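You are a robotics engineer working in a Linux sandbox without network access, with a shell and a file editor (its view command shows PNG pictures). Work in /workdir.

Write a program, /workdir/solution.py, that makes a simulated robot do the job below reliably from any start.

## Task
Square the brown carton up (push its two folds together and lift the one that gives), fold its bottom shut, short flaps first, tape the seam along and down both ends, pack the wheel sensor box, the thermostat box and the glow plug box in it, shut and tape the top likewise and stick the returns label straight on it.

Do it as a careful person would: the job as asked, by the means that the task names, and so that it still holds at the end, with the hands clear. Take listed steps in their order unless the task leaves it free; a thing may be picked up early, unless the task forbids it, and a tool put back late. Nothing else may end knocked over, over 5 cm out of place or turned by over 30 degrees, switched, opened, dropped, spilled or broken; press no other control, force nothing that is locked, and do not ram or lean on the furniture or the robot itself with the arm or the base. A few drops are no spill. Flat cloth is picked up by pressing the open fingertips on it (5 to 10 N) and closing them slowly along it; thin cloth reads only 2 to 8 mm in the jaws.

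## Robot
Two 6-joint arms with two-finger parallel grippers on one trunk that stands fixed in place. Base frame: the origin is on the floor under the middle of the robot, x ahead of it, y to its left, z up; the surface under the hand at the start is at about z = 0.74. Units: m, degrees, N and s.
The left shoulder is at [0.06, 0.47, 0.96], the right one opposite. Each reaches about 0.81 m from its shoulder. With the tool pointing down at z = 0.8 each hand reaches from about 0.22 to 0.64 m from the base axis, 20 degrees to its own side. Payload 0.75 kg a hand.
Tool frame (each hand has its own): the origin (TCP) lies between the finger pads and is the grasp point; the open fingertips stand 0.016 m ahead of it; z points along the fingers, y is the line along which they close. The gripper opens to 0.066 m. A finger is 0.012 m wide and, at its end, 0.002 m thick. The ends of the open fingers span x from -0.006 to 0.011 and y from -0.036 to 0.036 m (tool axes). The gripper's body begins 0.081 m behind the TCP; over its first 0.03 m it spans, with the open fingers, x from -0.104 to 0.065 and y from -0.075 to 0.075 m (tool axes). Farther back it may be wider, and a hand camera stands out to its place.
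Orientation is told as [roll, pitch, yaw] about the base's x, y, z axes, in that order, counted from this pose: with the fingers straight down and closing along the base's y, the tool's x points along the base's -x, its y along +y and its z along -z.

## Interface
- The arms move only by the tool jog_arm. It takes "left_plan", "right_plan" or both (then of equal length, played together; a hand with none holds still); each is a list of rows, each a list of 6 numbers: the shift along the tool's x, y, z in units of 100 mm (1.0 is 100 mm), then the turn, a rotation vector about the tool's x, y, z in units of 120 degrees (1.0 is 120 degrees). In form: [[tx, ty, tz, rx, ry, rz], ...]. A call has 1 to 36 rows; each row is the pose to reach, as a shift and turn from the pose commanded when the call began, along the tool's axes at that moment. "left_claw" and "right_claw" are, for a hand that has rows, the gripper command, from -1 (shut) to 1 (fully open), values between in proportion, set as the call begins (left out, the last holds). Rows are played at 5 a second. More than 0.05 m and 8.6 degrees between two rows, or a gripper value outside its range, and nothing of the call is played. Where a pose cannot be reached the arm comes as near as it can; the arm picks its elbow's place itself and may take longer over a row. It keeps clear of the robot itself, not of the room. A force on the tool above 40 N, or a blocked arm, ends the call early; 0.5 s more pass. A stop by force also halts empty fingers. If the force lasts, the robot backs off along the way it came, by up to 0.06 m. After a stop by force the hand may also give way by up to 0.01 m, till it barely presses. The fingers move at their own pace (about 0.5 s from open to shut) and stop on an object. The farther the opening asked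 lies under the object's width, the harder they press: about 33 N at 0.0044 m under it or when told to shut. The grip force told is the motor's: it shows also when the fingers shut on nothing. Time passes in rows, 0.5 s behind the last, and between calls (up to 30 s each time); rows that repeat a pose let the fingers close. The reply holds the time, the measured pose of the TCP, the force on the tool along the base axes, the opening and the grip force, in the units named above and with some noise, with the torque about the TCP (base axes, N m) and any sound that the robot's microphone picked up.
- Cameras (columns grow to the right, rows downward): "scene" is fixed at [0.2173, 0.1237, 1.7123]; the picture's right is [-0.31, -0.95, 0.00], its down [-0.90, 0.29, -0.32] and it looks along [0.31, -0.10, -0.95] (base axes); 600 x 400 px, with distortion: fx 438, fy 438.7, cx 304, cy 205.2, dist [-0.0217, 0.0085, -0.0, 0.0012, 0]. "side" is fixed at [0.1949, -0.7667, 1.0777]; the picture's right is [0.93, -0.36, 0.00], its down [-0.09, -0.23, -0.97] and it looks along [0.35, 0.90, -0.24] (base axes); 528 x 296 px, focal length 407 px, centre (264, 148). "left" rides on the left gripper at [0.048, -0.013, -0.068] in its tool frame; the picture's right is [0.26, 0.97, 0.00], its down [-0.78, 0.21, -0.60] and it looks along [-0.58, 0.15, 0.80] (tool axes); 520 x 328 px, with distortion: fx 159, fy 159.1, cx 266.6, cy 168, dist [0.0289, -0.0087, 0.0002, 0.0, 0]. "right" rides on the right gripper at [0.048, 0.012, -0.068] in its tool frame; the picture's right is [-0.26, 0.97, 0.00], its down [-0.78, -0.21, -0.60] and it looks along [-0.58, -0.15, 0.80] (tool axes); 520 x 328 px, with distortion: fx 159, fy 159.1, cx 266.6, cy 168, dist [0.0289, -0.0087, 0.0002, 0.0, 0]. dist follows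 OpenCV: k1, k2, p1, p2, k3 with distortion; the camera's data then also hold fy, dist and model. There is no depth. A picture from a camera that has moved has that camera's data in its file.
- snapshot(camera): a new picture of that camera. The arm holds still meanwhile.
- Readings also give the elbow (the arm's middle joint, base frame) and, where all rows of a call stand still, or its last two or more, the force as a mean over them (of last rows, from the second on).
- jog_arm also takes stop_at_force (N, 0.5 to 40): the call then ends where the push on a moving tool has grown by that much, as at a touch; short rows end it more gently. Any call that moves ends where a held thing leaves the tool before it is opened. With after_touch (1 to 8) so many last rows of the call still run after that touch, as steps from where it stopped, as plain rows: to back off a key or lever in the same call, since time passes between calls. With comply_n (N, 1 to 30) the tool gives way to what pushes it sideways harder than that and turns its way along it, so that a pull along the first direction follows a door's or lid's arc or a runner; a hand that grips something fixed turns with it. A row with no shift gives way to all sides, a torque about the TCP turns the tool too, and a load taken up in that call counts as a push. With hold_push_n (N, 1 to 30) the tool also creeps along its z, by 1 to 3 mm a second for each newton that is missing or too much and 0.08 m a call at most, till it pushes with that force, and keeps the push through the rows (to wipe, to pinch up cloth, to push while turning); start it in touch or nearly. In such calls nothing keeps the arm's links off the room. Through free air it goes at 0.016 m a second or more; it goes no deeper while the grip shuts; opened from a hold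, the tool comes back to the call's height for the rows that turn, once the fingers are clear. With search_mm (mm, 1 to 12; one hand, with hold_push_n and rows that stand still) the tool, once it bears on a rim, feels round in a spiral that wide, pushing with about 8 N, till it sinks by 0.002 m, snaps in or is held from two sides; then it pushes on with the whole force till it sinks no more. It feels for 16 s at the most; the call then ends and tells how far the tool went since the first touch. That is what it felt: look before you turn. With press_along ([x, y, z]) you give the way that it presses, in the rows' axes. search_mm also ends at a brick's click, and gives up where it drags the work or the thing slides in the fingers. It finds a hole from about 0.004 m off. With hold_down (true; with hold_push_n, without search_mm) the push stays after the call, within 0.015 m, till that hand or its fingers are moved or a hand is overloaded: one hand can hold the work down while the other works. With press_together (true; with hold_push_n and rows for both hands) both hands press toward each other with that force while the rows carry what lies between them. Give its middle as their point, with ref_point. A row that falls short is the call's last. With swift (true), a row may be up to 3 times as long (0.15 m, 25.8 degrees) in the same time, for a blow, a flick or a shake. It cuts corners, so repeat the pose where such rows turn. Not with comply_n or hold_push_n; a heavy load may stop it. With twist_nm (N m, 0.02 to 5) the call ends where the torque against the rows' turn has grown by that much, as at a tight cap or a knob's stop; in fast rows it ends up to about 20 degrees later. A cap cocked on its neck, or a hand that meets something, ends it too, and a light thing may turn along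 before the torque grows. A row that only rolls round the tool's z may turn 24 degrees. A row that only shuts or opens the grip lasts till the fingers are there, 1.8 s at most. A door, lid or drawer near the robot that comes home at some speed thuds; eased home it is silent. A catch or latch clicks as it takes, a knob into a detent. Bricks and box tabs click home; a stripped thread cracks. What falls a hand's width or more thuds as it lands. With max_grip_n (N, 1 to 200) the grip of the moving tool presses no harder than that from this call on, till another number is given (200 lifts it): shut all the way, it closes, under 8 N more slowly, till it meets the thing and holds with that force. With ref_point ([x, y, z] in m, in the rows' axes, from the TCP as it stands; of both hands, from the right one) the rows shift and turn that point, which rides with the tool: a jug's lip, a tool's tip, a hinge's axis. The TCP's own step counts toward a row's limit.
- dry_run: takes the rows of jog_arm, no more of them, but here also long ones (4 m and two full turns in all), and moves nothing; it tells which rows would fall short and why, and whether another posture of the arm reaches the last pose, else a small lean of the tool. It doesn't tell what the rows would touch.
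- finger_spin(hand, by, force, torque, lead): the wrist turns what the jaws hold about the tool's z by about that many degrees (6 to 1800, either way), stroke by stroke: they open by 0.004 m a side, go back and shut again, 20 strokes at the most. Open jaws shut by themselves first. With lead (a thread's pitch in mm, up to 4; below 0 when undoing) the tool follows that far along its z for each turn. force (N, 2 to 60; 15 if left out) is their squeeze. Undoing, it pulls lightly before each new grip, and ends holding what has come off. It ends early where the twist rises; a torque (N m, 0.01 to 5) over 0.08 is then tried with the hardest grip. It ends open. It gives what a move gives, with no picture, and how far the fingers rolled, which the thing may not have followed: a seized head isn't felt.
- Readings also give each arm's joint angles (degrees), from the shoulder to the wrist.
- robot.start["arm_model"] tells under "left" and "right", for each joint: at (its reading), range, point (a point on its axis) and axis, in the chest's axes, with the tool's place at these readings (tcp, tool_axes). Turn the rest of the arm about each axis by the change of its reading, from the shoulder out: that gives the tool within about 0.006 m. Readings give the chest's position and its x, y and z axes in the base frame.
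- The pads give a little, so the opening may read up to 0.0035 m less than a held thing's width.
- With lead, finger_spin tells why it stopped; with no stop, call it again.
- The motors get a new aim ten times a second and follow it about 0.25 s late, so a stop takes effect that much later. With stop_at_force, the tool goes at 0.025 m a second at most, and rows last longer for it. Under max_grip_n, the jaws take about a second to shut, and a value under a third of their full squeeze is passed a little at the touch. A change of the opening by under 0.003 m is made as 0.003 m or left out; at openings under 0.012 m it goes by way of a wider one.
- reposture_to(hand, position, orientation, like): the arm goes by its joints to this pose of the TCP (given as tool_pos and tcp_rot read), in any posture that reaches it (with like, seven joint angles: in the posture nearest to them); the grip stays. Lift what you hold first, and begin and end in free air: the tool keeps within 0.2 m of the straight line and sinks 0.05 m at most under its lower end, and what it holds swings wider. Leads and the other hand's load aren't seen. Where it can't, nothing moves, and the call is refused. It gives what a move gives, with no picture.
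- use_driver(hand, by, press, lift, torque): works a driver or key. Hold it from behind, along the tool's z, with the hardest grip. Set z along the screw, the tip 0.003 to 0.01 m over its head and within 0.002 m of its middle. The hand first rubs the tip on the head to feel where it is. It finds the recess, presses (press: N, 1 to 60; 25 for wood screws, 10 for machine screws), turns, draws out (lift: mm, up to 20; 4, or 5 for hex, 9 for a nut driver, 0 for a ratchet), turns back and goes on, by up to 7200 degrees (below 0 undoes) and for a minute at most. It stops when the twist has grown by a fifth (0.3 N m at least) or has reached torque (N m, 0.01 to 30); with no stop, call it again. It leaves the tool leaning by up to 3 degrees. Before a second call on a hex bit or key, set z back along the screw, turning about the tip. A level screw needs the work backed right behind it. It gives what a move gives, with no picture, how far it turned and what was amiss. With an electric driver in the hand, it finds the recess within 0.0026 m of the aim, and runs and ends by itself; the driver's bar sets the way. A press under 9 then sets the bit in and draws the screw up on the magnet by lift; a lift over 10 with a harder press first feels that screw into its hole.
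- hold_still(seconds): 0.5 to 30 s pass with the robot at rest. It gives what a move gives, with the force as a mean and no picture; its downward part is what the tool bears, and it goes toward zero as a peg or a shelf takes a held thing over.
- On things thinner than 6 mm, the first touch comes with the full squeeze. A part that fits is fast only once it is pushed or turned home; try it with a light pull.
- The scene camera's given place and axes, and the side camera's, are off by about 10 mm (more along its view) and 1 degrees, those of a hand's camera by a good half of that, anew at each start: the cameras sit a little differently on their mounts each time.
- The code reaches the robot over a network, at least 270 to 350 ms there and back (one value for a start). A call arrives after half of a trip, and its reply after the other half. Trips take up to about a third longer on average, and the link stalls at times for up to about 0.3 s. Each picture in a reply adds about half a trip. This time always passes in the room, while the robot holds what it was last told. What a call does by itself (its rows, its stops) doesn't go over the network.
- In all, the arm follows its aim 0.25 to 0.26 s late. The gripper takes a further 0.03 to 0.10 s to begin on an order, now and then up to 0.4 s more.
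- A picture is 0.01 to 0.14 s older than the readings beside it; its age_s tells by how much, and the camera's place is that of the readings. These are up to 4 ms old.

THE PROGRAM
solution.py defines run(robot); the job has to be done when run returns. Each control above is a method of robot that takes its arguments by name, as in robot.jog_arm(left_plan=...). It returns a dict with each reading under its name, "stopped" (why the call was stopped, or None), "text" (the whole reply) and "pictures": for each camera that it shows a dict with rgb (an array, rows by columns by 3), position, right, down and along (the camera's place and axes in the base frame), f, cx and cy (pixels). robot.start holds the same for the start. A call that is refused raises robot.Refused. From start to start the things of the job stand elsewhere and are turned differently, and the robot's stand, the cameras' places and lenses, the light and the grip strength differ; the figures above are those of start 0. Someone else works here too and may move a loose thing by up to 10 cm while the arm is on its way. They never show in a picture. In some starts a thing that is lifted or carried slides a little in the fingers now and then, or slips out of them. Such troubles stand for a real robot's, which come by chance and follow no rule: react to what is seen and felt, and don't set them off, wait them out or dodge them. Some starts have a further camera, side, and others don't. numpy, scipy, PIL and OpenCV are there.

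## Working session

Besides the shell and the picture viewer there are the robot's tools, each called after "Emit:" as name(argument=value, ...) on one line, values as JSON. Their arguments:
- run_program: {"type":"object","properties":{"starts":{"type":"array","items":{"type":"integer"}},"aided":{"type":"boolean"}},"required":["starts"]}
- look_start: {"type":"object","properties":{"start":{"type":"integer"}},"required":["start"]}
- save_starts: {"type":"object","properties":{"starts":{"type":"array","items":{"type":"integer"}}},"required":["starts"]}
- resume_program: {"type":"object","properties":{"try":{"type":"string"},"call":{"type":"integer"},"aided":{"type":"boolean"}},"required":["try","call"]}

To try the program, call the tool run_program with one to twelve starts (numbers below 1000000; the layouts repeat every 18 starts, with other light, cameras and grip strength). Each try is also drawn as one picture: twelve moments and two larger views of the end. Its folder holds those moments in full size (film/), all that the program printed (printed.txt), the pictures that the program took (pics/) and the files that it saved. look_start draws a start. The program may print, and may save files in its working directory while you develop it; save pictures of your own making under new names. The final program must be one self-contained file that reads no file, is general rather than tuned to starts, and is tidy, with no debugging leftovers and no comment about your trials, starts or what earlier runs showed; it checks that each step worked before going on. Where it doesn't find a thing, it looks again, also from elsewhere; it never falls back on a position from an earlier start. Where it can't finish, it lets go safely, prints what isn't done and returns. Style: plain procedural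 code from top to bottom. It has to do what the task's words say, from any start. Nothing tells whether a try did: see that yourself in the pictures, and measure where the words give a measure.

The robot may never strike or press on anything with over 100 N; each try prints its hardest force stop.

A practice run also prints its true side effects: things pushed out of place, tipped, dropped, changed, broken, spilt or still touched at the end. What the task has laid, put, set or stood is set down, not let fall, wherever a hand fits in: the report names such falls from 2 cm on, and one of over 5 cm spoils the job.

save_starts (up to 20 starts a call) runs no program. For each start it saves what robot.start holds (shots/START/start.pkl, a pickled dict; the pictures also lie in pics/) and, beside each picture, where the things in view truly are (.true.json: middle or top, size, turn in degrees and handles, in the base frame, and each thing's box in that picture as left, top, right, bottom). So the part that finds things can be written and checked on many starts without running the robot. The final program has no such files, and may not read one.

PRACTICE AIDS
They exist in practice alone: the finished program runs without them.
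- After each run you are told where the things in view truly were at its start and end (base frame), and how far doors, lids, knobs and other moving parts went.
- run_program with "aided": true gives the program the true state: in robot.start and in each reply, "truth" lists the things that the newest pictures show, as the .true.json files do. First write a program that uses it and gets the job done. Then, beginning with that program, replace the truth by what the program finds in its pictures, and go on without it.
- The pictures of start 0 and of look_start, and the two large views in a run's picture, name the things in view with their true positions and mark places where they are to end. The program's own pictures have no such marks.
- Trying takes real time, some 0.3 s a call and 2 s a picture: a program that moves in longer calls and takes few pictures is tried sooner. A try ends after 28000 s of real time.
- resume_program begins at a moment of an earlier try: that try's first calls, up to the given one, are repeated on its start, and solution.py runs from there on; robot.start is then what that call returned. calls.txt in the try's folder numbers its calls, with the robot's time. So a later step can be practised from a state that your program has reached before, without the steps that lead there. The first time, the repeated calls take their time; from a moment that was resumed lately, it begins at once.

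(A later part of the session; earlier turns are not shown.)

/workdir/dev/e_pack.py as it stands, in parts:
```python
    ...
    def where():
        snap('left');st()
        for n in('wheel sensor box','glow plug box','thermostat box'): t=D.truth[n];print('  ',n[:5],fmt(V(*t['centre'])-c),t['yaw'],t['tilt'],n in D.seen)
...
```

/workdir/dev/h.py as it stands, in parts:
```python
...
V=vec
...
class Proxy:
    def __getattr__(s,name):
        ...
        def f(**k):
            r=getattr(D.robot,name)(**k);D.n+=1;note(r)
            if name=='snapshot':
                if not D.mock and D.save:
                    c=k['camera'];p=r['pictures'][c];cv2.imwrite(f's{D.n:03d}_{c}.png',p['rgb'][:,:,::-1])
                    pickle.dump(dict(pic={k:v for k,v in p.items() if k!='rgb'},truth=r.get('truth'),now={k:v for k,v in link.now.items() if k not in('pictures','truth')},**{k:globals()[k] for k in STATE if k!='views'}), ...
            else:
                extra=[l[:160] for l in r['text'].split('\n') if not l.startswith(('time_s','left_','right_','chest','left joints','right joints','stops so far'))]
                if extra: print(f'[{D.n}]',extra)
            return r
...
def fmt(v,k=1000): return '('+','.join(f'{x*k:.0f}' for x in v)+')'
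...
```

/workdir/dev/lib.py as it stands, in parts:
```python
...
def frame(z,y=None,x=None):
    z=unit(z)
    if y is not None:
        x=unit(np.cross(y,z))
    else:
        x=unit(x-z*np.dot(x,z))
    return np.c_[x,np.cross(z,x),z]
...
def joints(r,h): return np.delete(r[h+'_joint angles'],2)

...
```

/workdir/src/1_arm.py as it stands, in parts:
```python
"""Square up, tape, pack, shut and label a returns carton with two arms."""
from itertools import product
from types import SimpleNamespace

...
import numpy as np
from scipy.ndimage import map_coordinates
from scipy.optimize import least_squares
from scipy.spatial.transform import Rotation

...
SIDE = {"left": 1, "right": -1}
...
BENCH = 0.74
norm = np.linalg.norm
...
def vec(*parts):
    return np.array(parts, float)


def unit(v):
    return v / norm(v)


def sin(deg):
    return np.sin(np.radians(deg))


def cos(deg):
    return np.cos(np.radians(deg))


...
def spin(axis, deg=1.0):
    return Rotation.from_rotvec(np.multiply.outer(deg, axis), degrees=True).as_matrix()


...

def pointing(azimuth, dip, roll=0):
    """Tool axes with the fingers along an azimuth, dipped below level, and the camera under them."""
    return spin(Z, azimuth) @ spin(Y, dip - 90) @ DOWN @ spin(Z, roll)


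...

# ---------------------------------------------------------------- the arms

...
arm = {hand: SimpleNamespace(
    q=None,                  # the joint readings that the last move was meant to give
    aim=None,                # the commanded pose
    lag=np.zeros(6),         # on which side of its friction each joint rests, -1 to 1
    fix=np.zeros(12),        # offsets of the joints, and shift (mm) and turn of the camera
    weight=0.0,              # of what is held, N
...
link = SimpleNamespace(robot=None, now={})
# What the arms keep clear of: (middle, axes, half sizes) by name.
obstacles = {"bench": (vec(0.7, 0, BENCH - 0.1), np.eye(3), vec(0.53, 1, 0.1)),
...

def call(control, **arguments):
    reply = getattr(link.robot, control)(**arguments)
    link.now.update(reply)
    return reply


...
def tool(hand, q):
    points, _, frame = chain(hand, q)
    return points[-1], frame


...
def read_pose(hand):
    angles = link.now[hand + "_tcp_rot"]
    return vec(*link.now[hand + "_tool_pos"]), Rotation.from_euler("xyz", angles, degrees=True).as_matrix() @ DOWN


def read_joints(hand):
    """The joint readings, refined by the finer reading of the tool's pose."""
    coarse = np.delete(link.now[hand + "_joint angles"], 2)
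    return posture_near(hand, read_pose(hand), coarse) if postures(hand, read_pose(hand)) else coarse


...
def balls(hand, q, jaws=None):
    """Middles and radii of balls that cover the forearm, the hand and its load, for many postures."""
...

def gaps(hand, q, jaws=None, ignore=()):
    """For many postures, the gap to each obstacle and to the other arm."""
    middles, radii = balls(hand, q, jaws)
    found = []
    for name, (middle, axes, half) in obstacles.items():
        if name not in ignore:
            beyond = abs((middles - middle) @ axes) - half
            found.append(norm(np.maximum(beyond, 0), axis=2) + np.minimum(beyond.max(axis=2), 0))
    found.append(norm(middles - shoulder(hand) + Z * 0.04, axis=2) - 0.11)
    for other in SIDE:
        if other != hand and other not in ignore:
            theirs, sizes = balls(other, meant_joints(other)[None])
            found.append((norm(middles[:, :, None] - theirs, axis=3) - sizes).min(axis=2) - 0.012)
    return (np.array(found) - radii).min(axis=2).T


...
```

View /workdir/v/a.png

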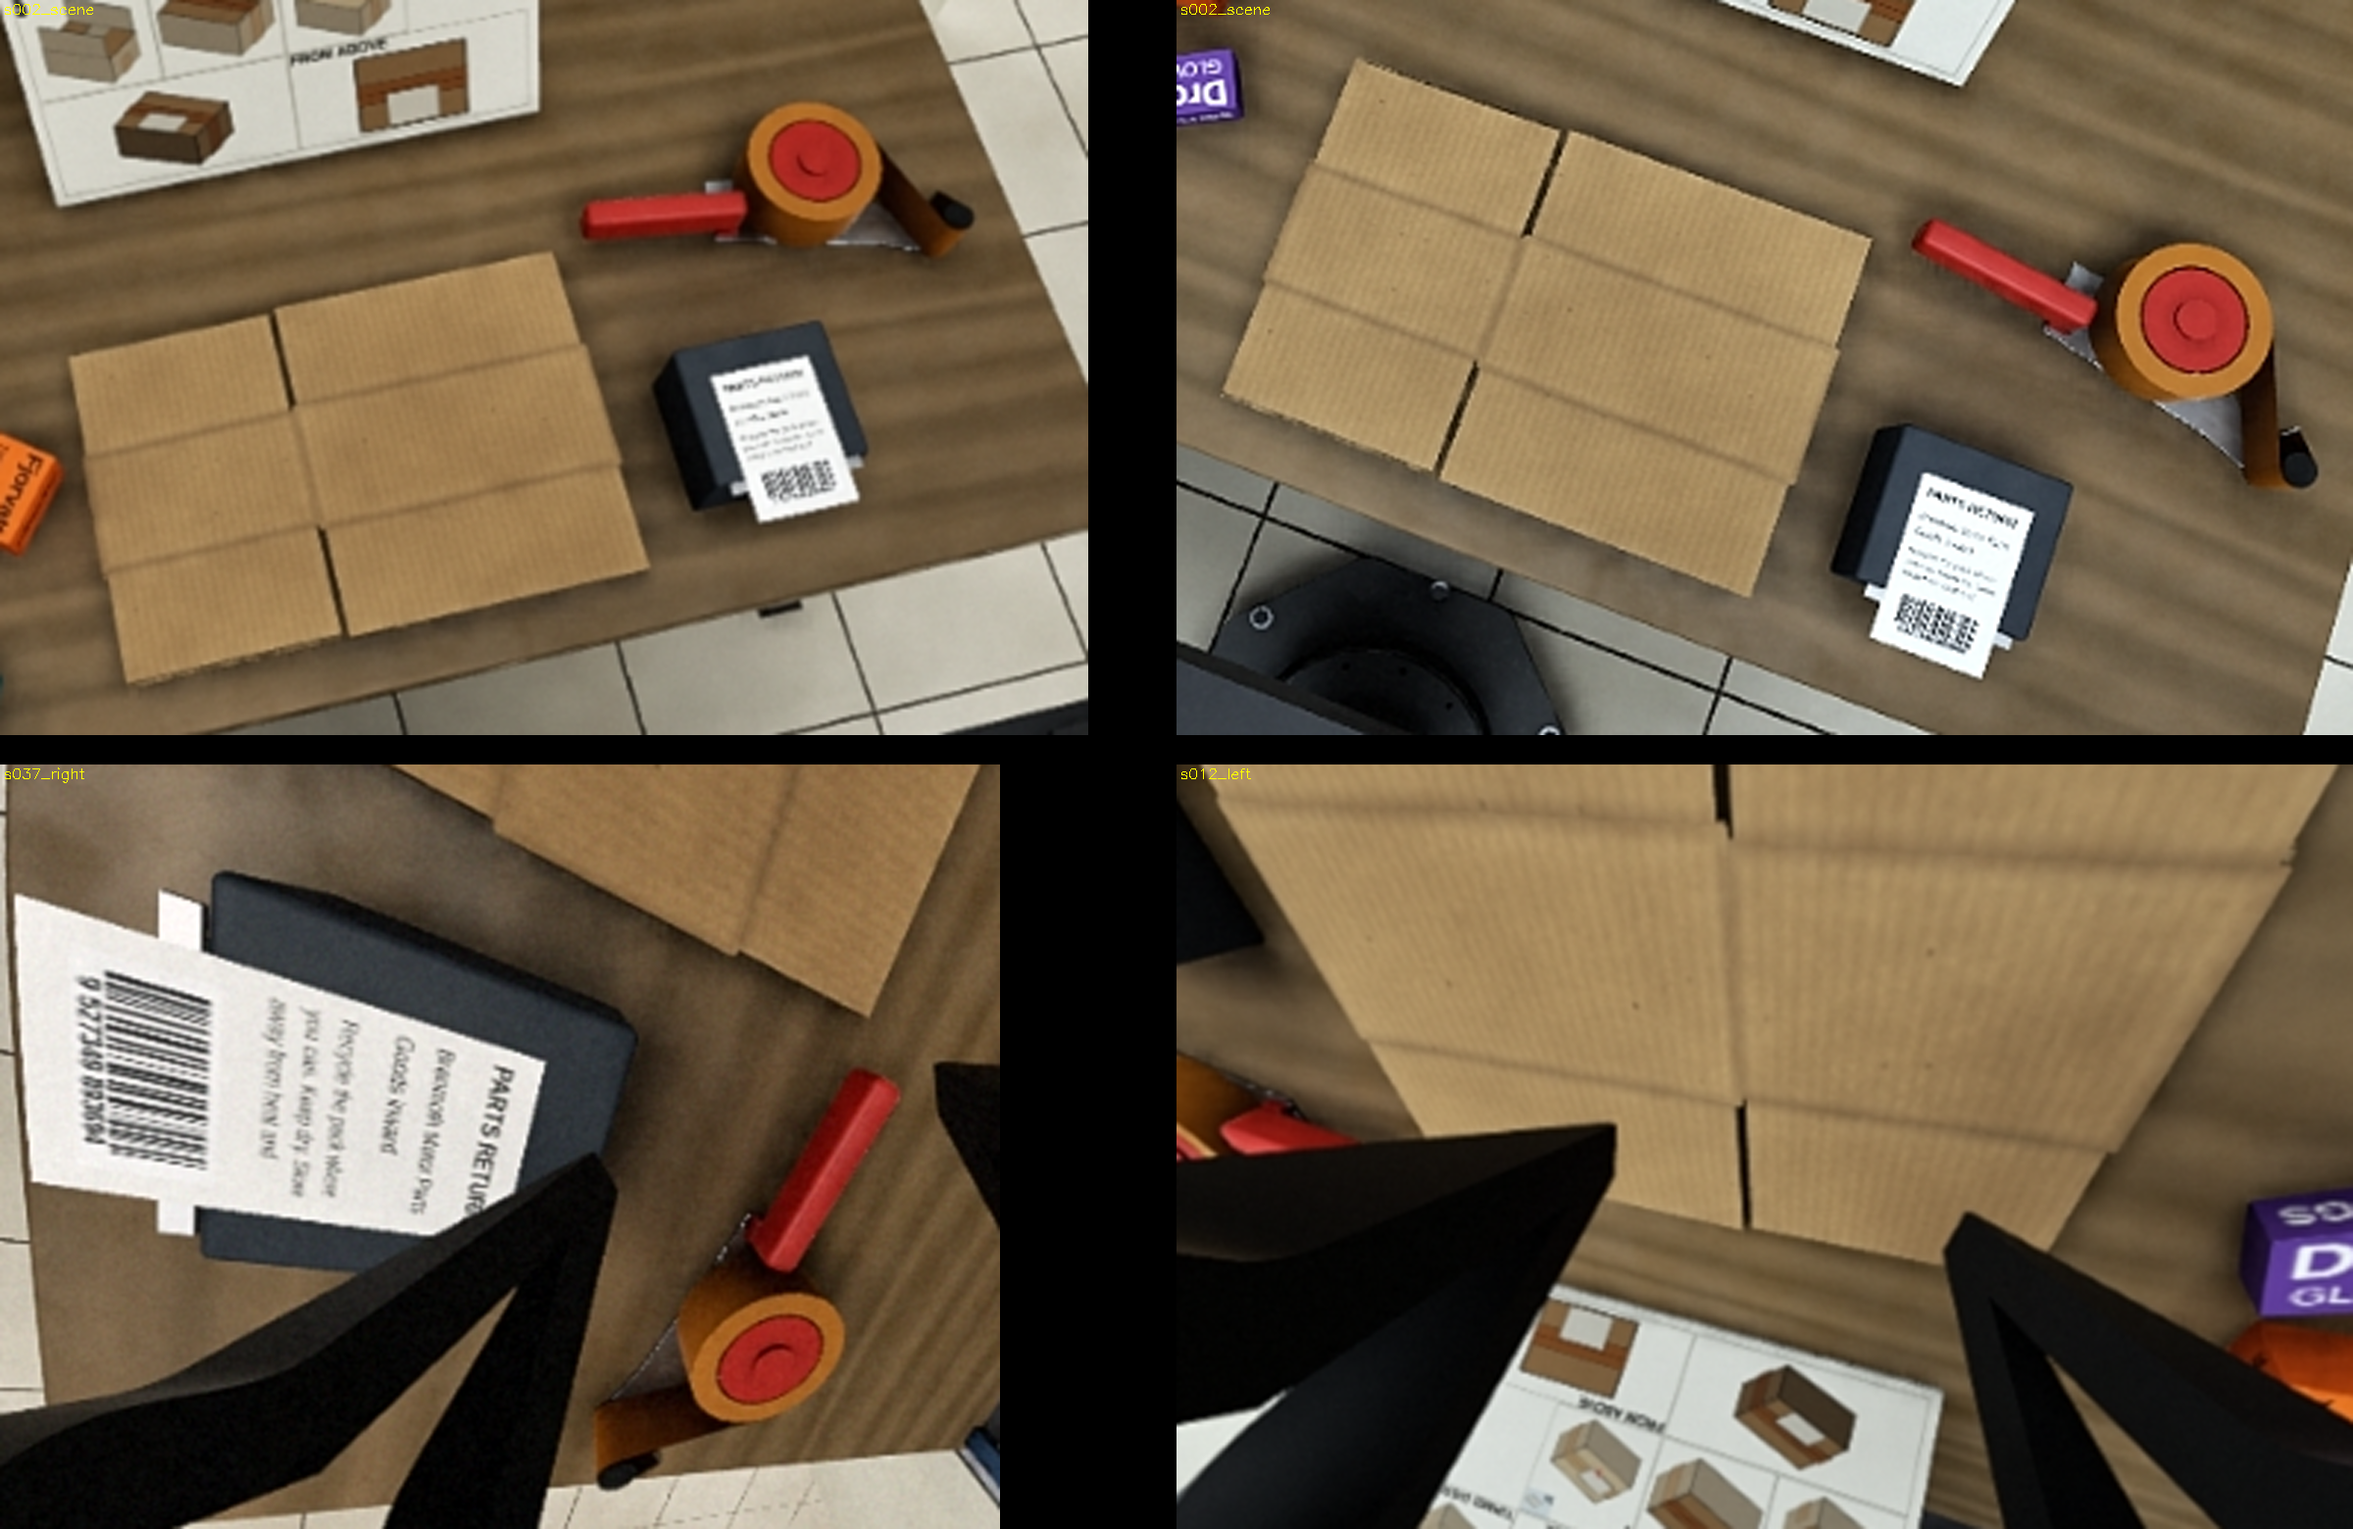

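```bash
cd /workdir && python3 - <<'E'
import cv2,numpy as np,glob
tiles=[]
H=np.zeros((3,100,360))
for i in range(18):
  for j,c in enumerate(('scene','left','right')):
    im=cv2.GaussianBlur(cv2.imread(f'shots/{i}/pics/000_{c}.png'),(0,0),.7)
    h=cv2.cvtColor(im.astype(np.float32)/255,cv2.COLOR_BGR2HSV).reshape(-1,3)
    h=h[h[:,2]>.2]
    H[j]+=np.histogram2d(h[:,1],(h[:,0]+40)%360,bins=(100,360),range=((0,1),(0,360)))[0]
    b=h[(h[:,0]>20)&(h[:,0]<55)&(h[:,1]>.25)&(h[:,1]<.65)]
    o=h[(h[:,0]>12)&(h[:,0]<45)&(h[:,1]>.68)&(h[:,2]>.5)]
    print(f'{i:2d}',c[0],'brown h %.0f s %.2f v %.2f/%.2f'%(*np.median(b,0)[:2],*np.percentile(b[:,2],[30,97])),'or h %.0f s %.2f'%tuple(np.median(o,0)[:2]) if len(o)>50 else ' '*14,end=' | ')
  print()
cv2.imwrite('v/a.png',cv2.resize((np.log1p(np.vstack(H))*28).clip(0,255).astype(np.uint8),None,fx=3,fy=2,interpolation=0))
E
```

```text
 0 s brown h 37 s 0.37 v 0.37/0.62 or h 24 s 0.79 |  0 l brown h 33 s 0.47 v 0.35/0.60 or h 22 s 0.86 |  0 r brown h 36 s 0.48 v 0.35/0.57 or h 20 s 0.92 | 
 1 s brown h 34 s 0.48 v 0.39/0.65 or h 23 s 0.82 |  1 l brown h 35 s 0.48 v 0.39/0.64 or h 24 s 0.84 |  1 r brown h 33 s 0.50 v 0.40/0.64                | 
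 2 s brown h 33 s 0.50 v 0.46/0.75 or h 28 s 0.76 |  2 l brown h 38 s 0.45 v 0.41/0.67 or h 26 s 0.79 |  2 r brown h 36 s 0.48 v 0.39/0.63 or h 24 s 0.87 | 
 3 s brown h 37 s 0.46 v 0.33/0.56 or h 25 s 0.78 |  3 l brown h 33 s 0.50 v 0.36/0.61 or h 24 s 0.79 |  3 r brown h 36 s 0.45 v 0.38/0.65 or h 22 s 0.89 | 
 4 s brown h 36 s 0.39 v 0.42/0.66 or h 25 s 0.76 |  4 l brown h 36 s 0.44 v 0.42/0.67 or h 24 s 0.85 |  4 r brown h 36 s 0.43 v 0.48/0.78 or h 24 s 0.81 | 
 5 s brown h 33 s 0.49 v 0.40/0.68 or h 24 s 0.78 |  5 l brown h 33 s 0.50 v 0.39/0.63 or h 23 s 0.83 |  5 r brown h 32 s 0.52 v 0.41/0.67 or h 22 s 0.85 | 
 6 s brown h 35 s 0.46 v 0.36/0.62 or h 24 s 0.77 |  6 l brown h 35 s 0.49 v 0.40/0.69 or h 23 s 0.85 |  6 r brown h 35 s 0.46 v 0.49/0.80 or h 20 s 0.88 | 
 7 s brown h 35 s 0.47 v 0.35/0.60 or h 24 s 0.79 |  7 l brown h 33 s 0.49 v 0.31/0.54 or h 22 s 0.85 |  7 r brown h 34 s 0.47 v 0.39/0.67 or h 22 s 0.88 | 
 8 s brown h 32 s 0.48 v 0.48/0.77 or h 25 s 0.77 |  8 l brown h 33 s 0.46 v 0.49/0.75 or h 23 s 0.86 |  8 r brown h 33 s 0.48 v 0.42/0.69 or h 29 s 0.74 | 
 9 s brown h 33 s 0.52 v 0.38/0.64 or h 29 s 0.78 |  9 l brown h 35 s 0.48 v 0.35/0.60 or h 22 s 0.87 |  9 r brown h 30 s 0.52 v 0.44/0.71 or h 19 s 0.90 | 
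10 s brown h 37 s 0.40 v 0.45/0.74 or h 25 s 0.76 | 10 l brown h 48 s 0.31 v 0.36/0.60 or h 26 s 0.82 | 10 r brown h 33 s 0.48 v 0.40/0.65 or h 21 s 0.89 | 
11 s brown h 35 s 0.46 v 0.37/0.64 or h 31 s 0.76 | 11 l brown h 35 s 0.48 v 0.39/0.69 or h 23 s 0.84 | 11 r brown h 33 s 0.49 v 0.38/0.67 or h 22 s 0.88 | 
12 s brown h 34 s 0.45 v 0.49/0.79 or h 29 s 0.76 | 12 l brown h 33 s 0.47 v 0.45/0.75 or h 25 s 0.78 | 12 r brown h 34 s 0.47 v 0.41/0.65 or h 23 s 0.85 | 
13 s brown h 35 s 0.47 v 0.38/0.64 or h 25 s 0.78 | 13 l brown h 36 s 0.45 v 0.44/0.69 or h 25 s 0.80 | 13 r brown h 34 s 0.48 v 0.42/0.69 or h 22 s 0.87 | 
14 s brown h 34 s 0.46 v 0.46/0.77 or h 26 s 0.76 | 14 l brown h 36 s 0.46 v 0.42/0.68 or h 25 s 0.77 | 14 r brown h 34 s 0.49 v 0.39/0.64 or h 23 s 0.87 | 
15 s brown h 36 s 0.46 v 0.38/0.63 or h 27 s 0.76 | 15 l brown h 33 s 0.48 v 0.47/0.78 or h 22 s 0.84 | 15 r brown h 34 s 0.47 v 0.38/0.62 or h 21 s 0.87 | 
16 s brown h 33 s 0.47 v 0.43/0.68 or h 29 s 0.74 | 16 l brown h 33 s 0.49 v 0.38/0.60 or h 23 s 0.86 | 16 r brown h 34 s 0.47 v 0.40/0.64 or h 22 s 0.88 | 
17 s brown h 35 s 0.47 v 0.40/0.67 or h 24 s 0.79 | 17 l brown h 34 s 0.50 v 0.42/0.65 or h 23 s 0.84 | 17 r brown h 34 s 0.51 v 0.41/0.67 or h 21 s 0.89 | 
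```

View /workdir/v/a.png

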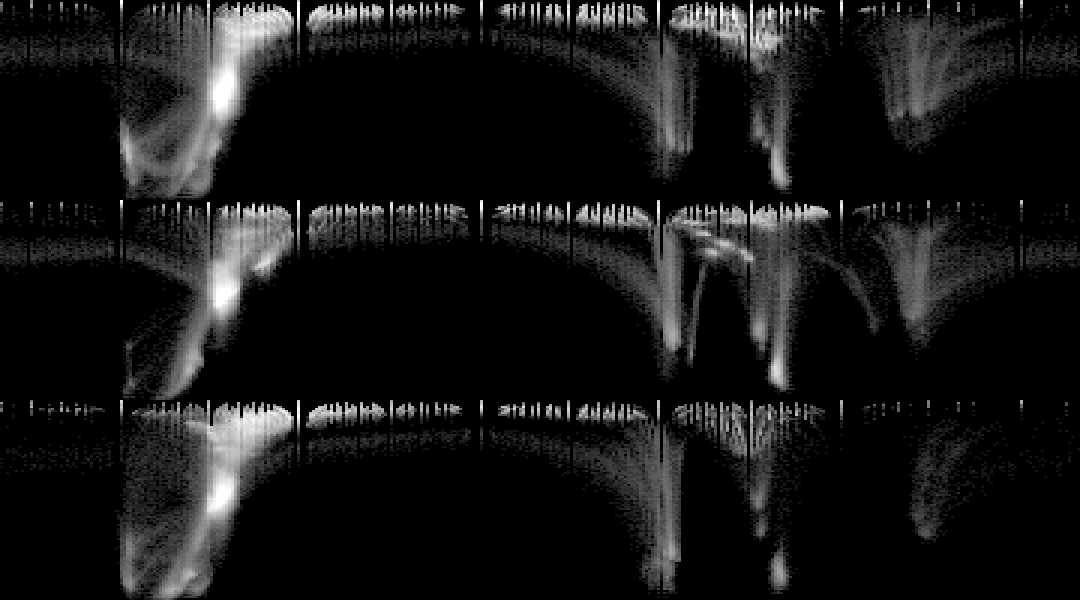

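```bash
cd /workdir && mkdir -p old && cp -r src old/src_ctx5 && cp dev/h.py old/h_ctx5.py && python3 - <<'E'
import scipy,timeit,numpy as np,cv2
from scipy.spatial.transform import Rotation
print(scipy.__version__,np.__version__,cv2.__version__)
v=np.array([0,0,1.])
print(timeit.timeit(lambda:Rotation.from_rotvec(np.multiply.outer(30,v),degrees=True).as_matrix(),number=2000)/2000*1e6)
print(timeit.timeit(lambda:Rotation.from_euler('xyz',v,degrees=True).as_matrix(),number=2000)/2000*1e6)
m=np.eye(3)
print(timeit.timeit(lambda:Rotation.from_matrix(m).as_rotvec(degrees=True),number=2000)/2000*1e6)
E
python3 - <<'E'
import sys,glob,pickle; sys.path.insert(0,'/workdir/dev')
from h import *
# rectified views of the gun from calibrated right-hand pictures
a=V(cos(82),sin(82),0);G=np.c_[a,np.cross(-Z,a),-Z];g=V(.556,-.536,.769)
out=[]
for f in sorted(glob.glob('/workdir/runs/0[0-6]*_start0/s*_right.pkl')):
    d=pickle.load(open(f,'rb'));p=d['pic'];t=[t for t in d['truth'] or [] if t['name']=='red tape gun']
    if t: print(f[14:],fmt(p['position']),t[0]['centre'],t[0]['tilt'],round(norm(p['position']-t[0]['centre']),2)) if norm(p['position']-t[0]['centre'])<.33 else 0
E
```

```text
1.16.1 2.3.5 4.12.0
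5.155888499757566
8.33705600052781
28.46713049984828
030_start0/s091_right.pkl (608,-300,950) [0.595, -0.4, 0.847] 35 0.14
```

```bash
cd /workdir && python3 - <<'E'
s=open('src/1_arm.py').read()
i=s.index('# ---------------------------------------------------------------- the arms')
open('src/0_geometry.py','w').write(s[:i].rstrip()+'\n')
open('src/2_arm.py','w').write(s[i:])
import os;os.remove('src/1_arm.py')
E
cat > src/1_things.py <<'E'
# ---------------------------------------------------------------- the things
# A thing is a list of blocks in its own axes. Its state holds its place, its roll, pitch and yaw,
# and the angles of its creases. The state of a held thing counts from the tool.

LONG, WIDE, TALL, FLAP, BOARD = 0.24, 0.17, 0.101, 0.0855, 0.0037
END, FLANK = (LONG + BOARD) / 2, (WIDE + BOARD) / 2
LONG_HINGE, SHORT_HINGE = TALL / 2, TALL / 2 - 0.004
LID = LONG_HINGE + BOARD / 2
ROLLER = 0.012
BOXES = {"wheel sensor box": ("teal", vec(0.095, 0.052, 0.036)),
         "glow plug box": ("purple", vec(0.11, 0.046, 0.028)),
         "thermostat box": ("orange", vec(0.075, 0.055, 0.04))}
# Where a state holds what. Each end of the carton lists its two short flaps, then its two long ones.
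PITCH, YAW, SHEAR = 4, 5, 6
FLAPS = {-1: slice(7, 11), 1: slice(11, 15)}

Block = namedtuple("Block", "middle half colour axes sides", defaults=(None, np.eye(3), 4))


def carton_blocks(state):
    """Eight flaps and four walls. The seam runs along y and the top faces z."""
    slant = vec(-sin(state[SHEAR]), -cos(state[SHEAR]), 0)
    sides = [(-s * slant, WIDE, s * Y * LONG / 2, SHORT_HINGE) for s in (1, -1)]
    sides += [(s * Y, LONG, s * slant * WIDE / 2, LONG_HINGE) for s in (-1, 1)]
    walls, flaps = [], []
    for along, width, inside, hinge in sides:
        axes = np.c_[along, -Z, np.cross(Z, along)]
        walls.append(Block(inside + axes[:, 2] * BOARD / 2, vec(width / 2, hinge, BOARD / 2), "brown", axes))
    for end in FLAPS:
        for wall, angle in zip(walls, state[FLAPS[end]]):
            axes = wall.axes @ spin(X, end * angle)
            middle = wall.middle + end * (Z * wall.half[1] - axes[:, 1] * FLAP / 2)
            flaps.append(Block(middle, vec(wall.half[0] - 0.0025, FLAP / 2, BOARD / 2), "brown", axes))
    return flaps + walls


def gun_blocks(_):
    """Hub, roll, handle and roller. The roller is at the origin and the handle runs along x."""
    return [Block(vec(0.1, 0.064, 0), vec(0.036, 0.036, 0.027), "red", sides=24),
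            Block(vec(0.1, 0.064, 0), vec(0.05, 0.05, 0.025), "orange", sides=24),
            Block(vec(0.229, 0.034, 0), vec(0.066, 0.011, 0.016), "red"),
            Block(vec(0, 0, 0), vec(ROLLER, ROLLER, 0.027), "dark", sides=8)]


def label_blocks(_):
    return [Block(vec(0, 0, 0), vec(0.057, 0.038, 0.0002), "white")]


def feeder_blocks(_):
    return [Block(vec(0, 0, 0), vec(0.059, 0.06, 0.037), "dark")]


def leaflet_blocks(_):
    """The leaning board, from the middle of its lower edge."""
    axes = spin(Y, -54)
    return [Block(axes[:, 0] * 0.164, vec(0.164, 0.21, 0.001), "white", axes)]


def thing(shape, *state, weight=0.0):
    return SimpleNamespace(shape=shape, state=vec(*state), holder=None, weight=weight)


def pose_of(state):
    return state[:3].copy(), Rotation.from_euler("xyz", state[3:6], degrees=True).as_matrix()


def set_pose(state, pose):
    state[:6] = *pose[0], *Rotation.from_matrix(pose[1]).as_euler("xyz", degrees=True)


things = {}
E
python3 - <<'E'
s=open('/workdir/src/0_geometry.py').read()
s=s.replace("from itertools import product\n","from collections import namedtuple\nfrom functools import cache\nfrom itertools import product\n")
s=s.replace("from scipy.ndimage import map_coordinates\nfrom scipy.optimize import least_squares\n","from scipy.ndimage import maximum_filter\n")
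s=s.replace('''def pointing(''','''def compose(a, b):
    """Pose b, given in the axes of pose a, in the axes that a is given in."""
    return a[0] + a[1] @ b[0], a[1] @ b[1]


def inverse(a):
    return -a[0] @ a[1], a[1].T


def shifted(pose, shift):
    return pose[0] + shift, pose[1]


def pointing(''')
open('/workdir/src/0_geometry.py','w').write(s)
s=open('/workdir/src/2_arm.py').read()
a=s.index('# What the arms keep clear of');b=s.index('def call(')
s=s[:a]+'''FIXTURES = {"bench": Block(vec(0.7, 0, BENCH - 0.1), vec(0.53, 1, 0.1)),
            "trunk": Block(vec(0, 0, 0.5), vec(0.178, 0.7, 0.338)),
            "rack": Block(vec(0, 0.9, 1), vec(0.5, 0.3, 1))}


'''+s[b:]
a=s.index('def gaps(');b=s.index('    found.append(norm(middles - shoulder')
s=s[:a]+'''def place(name, joints=None):
    """The pose of a thing; of a held one, with its arm at these joint readings or else where it was sent."""
    pose, hand = pose_of(things[name].state), things[name].holder
    if hand is None:
        return pose
    return compose(tool(hand, (joints[hand] if joints else arm[hand].q) + arm[hand].fix[:6]), pose)


def blocks(name, joints=None):
    """The blocks of a thing or fixture in the base frame."""
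    if name in FIXTURES:
        return [FIXTURES[name]]
    position, axes = place(name, joints)
    return [block._replace(middle=position + axes @ block.middle, axes=axes @ block.axes)
            for block in things[name].shape(things[name].state)]


def distance(points, block):
    beyond = abs((points - block.middle) @ block.axes) - block.half
    return norm(np.maximum(beyond, 0), axis=-1) + np.minimum(beyond.max(axis=-1), 0)


def gaps(hand, q, jaws=None, ignore=()):
    """For many postures, the gap to each block around and to the other arm."""
    middles, radii = balls(hand, q, jaws)
    around = [*FIXTURES, *[name for name in things if not things[name].holder]]
    found = [distance(middles, block) for name in around if name not in ignore for block in blocks(name)]
'''+s[b:]
open('/workdir/src/2_arm.py','w').write(s)
E
cat > src/3_sight.py <<'E'
# ---------------------------------------------------------------- seeing
# Things are found by laying the outlines of their blocks on the edges in the pictures.

# Lowest and highest hue, saturation and brightness, once the bench's brown has been made neutral.
COLOURS = {"brown": ((22, 0.28, 0.08), (48, 1, 2)), "orange": ((13, 0.64, 0.12), (40, 1, 2)),
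           "red": ((-15, 0.5, 0.12), (11, 1, 2)), "teal": ((165, 0.3, 0.12), (200, 1, 2)),
           "purple": ((245, 0.25, 0.1), (290, 1, 2)), "white": ((-60, 0, 0.55), (300, 0.2, 2)),
           "dark": ((-60, 0, 0), (300, 1, 0.12)), "grey": ((-60, 0, 0), (300, 0.25, 0.55))}
BROWN = vec(1, 0.8, 0.53)
scene_fix = np.zeros(6)


def snapshot(camera):
    """A new picture with all that is needed to measure in it."""
    picture = call("snapshot", camera=camera)["pictures"][camera]
    rgb = cv2.GaussianBlur(picture["rgb"].astype(np.float32) / 255, (0, 0), 0.6)
    wood = rgb[cv2.inRange(cv2.cvtColor(rgb, cv2.COLOR_RGB2HSV), (20, 0.25, 0.2), (60, 0.62, 1)) > 0]
    if len(wood) > 5000:
        gain = BROWN / np.median(wood, axis=0)
        rgb *= gain / gain[1]
    hsv = cv2.cvtColor(rgb, cv2.COLOR_RGB2HSV)
    hsv[..., 0] = (hsv[..., 0] + 60) % 360 - 60
    mount = vec(*picture["position"]), np.c_[picture["right"], picture["down"], picture["along"]]
    view = SimpleNamespace(
        camera=camera, mount=compose(inverse(read_pose(camera)), mount) if camera in SIDE else mount,
        focal=vec(picture["f"], picture.get("fy", picture["f"])), centre=vec(picture["cx"], picture["cy"]),
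        lens=picture.get("dist", [0] * 4)[:4], joints={hand: read_joints(hand) for hand in SIDE},
        lab=cv2.cvtColor(rgb.clip(0, 1), cv2.COLOR_RGB2LAB) * np.float32([1, 1.5, 1.5]),
        shows={name: np.float32(cv2.inRange(hsv, *limits) > 0) for name, limits in COLOURS.items()})
    view.free = 1 - cv2.dilate(arms_in(view) * np.maximum(view.shows["dark"], view.shows["grey"]), np.ones((5, 5)))
    return view


def eye(view):
    """The pose of the camera that took a view."""
    if view.camera not in SIDE:
        return compose(view.mount, (scene_fix[:3] / 1000, spin(scene_fix[3:])))
    fix = arm[view.camera].fix
    return compose(tool(view.camera, view.joints[view.camera] + fix[:6]),
                   (view.mount[0] + fix[6:9] / 1000, spin(fix[9:]) @ view.mount[1]))


def project(view, points):
    position, axes = eye(view)
    local = (points - position) @ axes
    x, y = np.moveaxis(local[..., :2] / np.maximum(local[..., 2:], 1e-3), -1, 0)
    (k1, k2, p1, p2), r2 = view.lens, np.minimum(x * x + y * y, 4.5)
    gain = 1 + r2 * (k1 + r2 * k2) + 2 * np.clip(p1 * y + p2 * x, -0.1, 0.1)
    return np.stack([x * gain + p2 * r2, y * gain + p1 * r2], axis=-1) * view.focal + view.centre


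def sample(image, pixels):
    """An image's values at a list or a table of pixels; 0 outside it."""
    values = cv2.remap(image, np.float32(pixels).reshape(len(pixels), -1, 2), None, cv2.INTER_LINEAR)
    return values.reshape(pixels.shape[:-1] + image.shape[2:])


def arms_in(view):
    """A mask of where the arms may show."""
    position, axes = eye(view)
    rows, columns = view.lab.shape[:2]
    grid = (np.dstack(np.meshgrid(np.arange(2, columns, 4), np.arange(2, rows, 4))) - view.centre) / view.focal
    rays = unit(np.dstack([grid, np.ones(grid.shape[:2])])) @ axes.T
    mask = np.zeros(grid.shape[:2], np.float32)
    for hand, q in view.joints.items():
        middles, radii = balls(hand, (q + arm[hand].fix[:6])[None])
        away = middles[0] - position
        along = np.maximum(rays @ away.T, 0)
        mask[((away**2).sum(axis=1) - along**2 < (radii + 0.02)**2).any(axis=2)] = 1
    return cv2.resize(mask, (columns, rows), interpolation=cv2.INTER_NEAREST)


@cache
def edge_spots(half, sides):
    """Spots along the edges of a block: place, direction and the two faces that meet there."""
    angles = np.arange(sides) * 360 / sides
    faces = spin(Z, angles) @ X / half
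    corners = spin(Z, angles - 180 / sides) @ X * half / cos(180 / sides)
    spots = []
    for k in range(sides):
        up = Z * half[2]
        edges = [(corners[k - 1] + s * up, corners[k] + s * up, s * Z / half[2]) for s in (1, -1)]
        for a, b, face in edges + [(corners[k] - up, corners[k] + up, faces[k])]:
            count = round(norm(b - a) / 0.008)
            spots += [(a + (b - a) * (i + 0.5) / count, unit(b - a), faces[k - 1], face) for i in range(count)]
    return np.array(spots)


def ray_enters(position, rays, block):
    """At what multiple of their length some rays enter a block; infinite where they miss it."""
    start, steps = (position - block.middle) @ block.axes, rays @ block.axes + 1e-12
    enter = ((-np.sign(steps) * block.half - start) / steps).max(axis=1)
    leave = ((np.sign(steps) * block.half - start) / steps).min(axis=1)
    return np.where((enter < leave) & (leave > 0), enter, np.inf)


def outline(view, name):
    """The spots where the outline of a thing should show, with the way out of it in the picture."""
    position, parts, found = eye(view)[0], blocks(name, view.joints), []
    for index, block in enumerate(parts):
        spots = edge_spots(tuple(block.half), block.sides)
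        facing = spots[:, 2:] @ ((position - block.middle) @ block.axes) > 1
        spots = spots[facing[:, 0] != facing[:, 1]]
        found.append((np.full(len(spots), index), spots[:, 0], spots[:, 0] @ block.axes.T, spots[:, 1] @ block.axes.T))
    part, local, out, along = map(np.concatenate, zip(*found))
    points = np.array([block.middle for block in parts])[part] + out
    rays = points - position
    aside = unit(np.cross(rays, along))
    aside *= np.sign((aside * out).sum(axis=1, keepdims=True)) * norm(rays, axis=1, keepdims=True) / view.focal[0]
    keep = rays @ eye(view)[1][:, 2] > 0.02
    for index, block in enumerate(parts):
        alike = np.array([abs(other.axes[:, 2] @ block.axes[:, 2]) > 0.95 for other in parts])[part]
        enters = ray_enters(position, rays + aside, block)
        keep &= (part == index) | np.where(alike & (name == "carton"), np.isinf(enters), enters > 1)
    for block in [block for other in things if other != name for block in blocks(other, view.joints)]:
        keep &= ray_enters(position, rays, block) > 0.995
    pixels = project(view, points)
    normals = unit((project(view, points + along * 1e-4) - pixels)[:, ::-1] * [1, -1] + 1e-12)
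    normals *= np.sign((normals * (project(view, points + aside) - pixels)).sum(axis=1, keepdims=True))
    return SimpleNamespace(part=part[keep], local=local[keep], points=points[keep], pixels=pixels[keep],
                           normals=normals[keep], colours=np.array([block.colour for block in parts])[part[keep]])
E
python3 - <<'E'
s=open('/workdir/src/0_geometry.py').read()
s=s.replace("return v / norm(v)","return v / norm(v, axis=-1, keepdims=True)")
open('/workdir/src/0_geometry.py','w').write(s)
E
```

```text
(no output)
```

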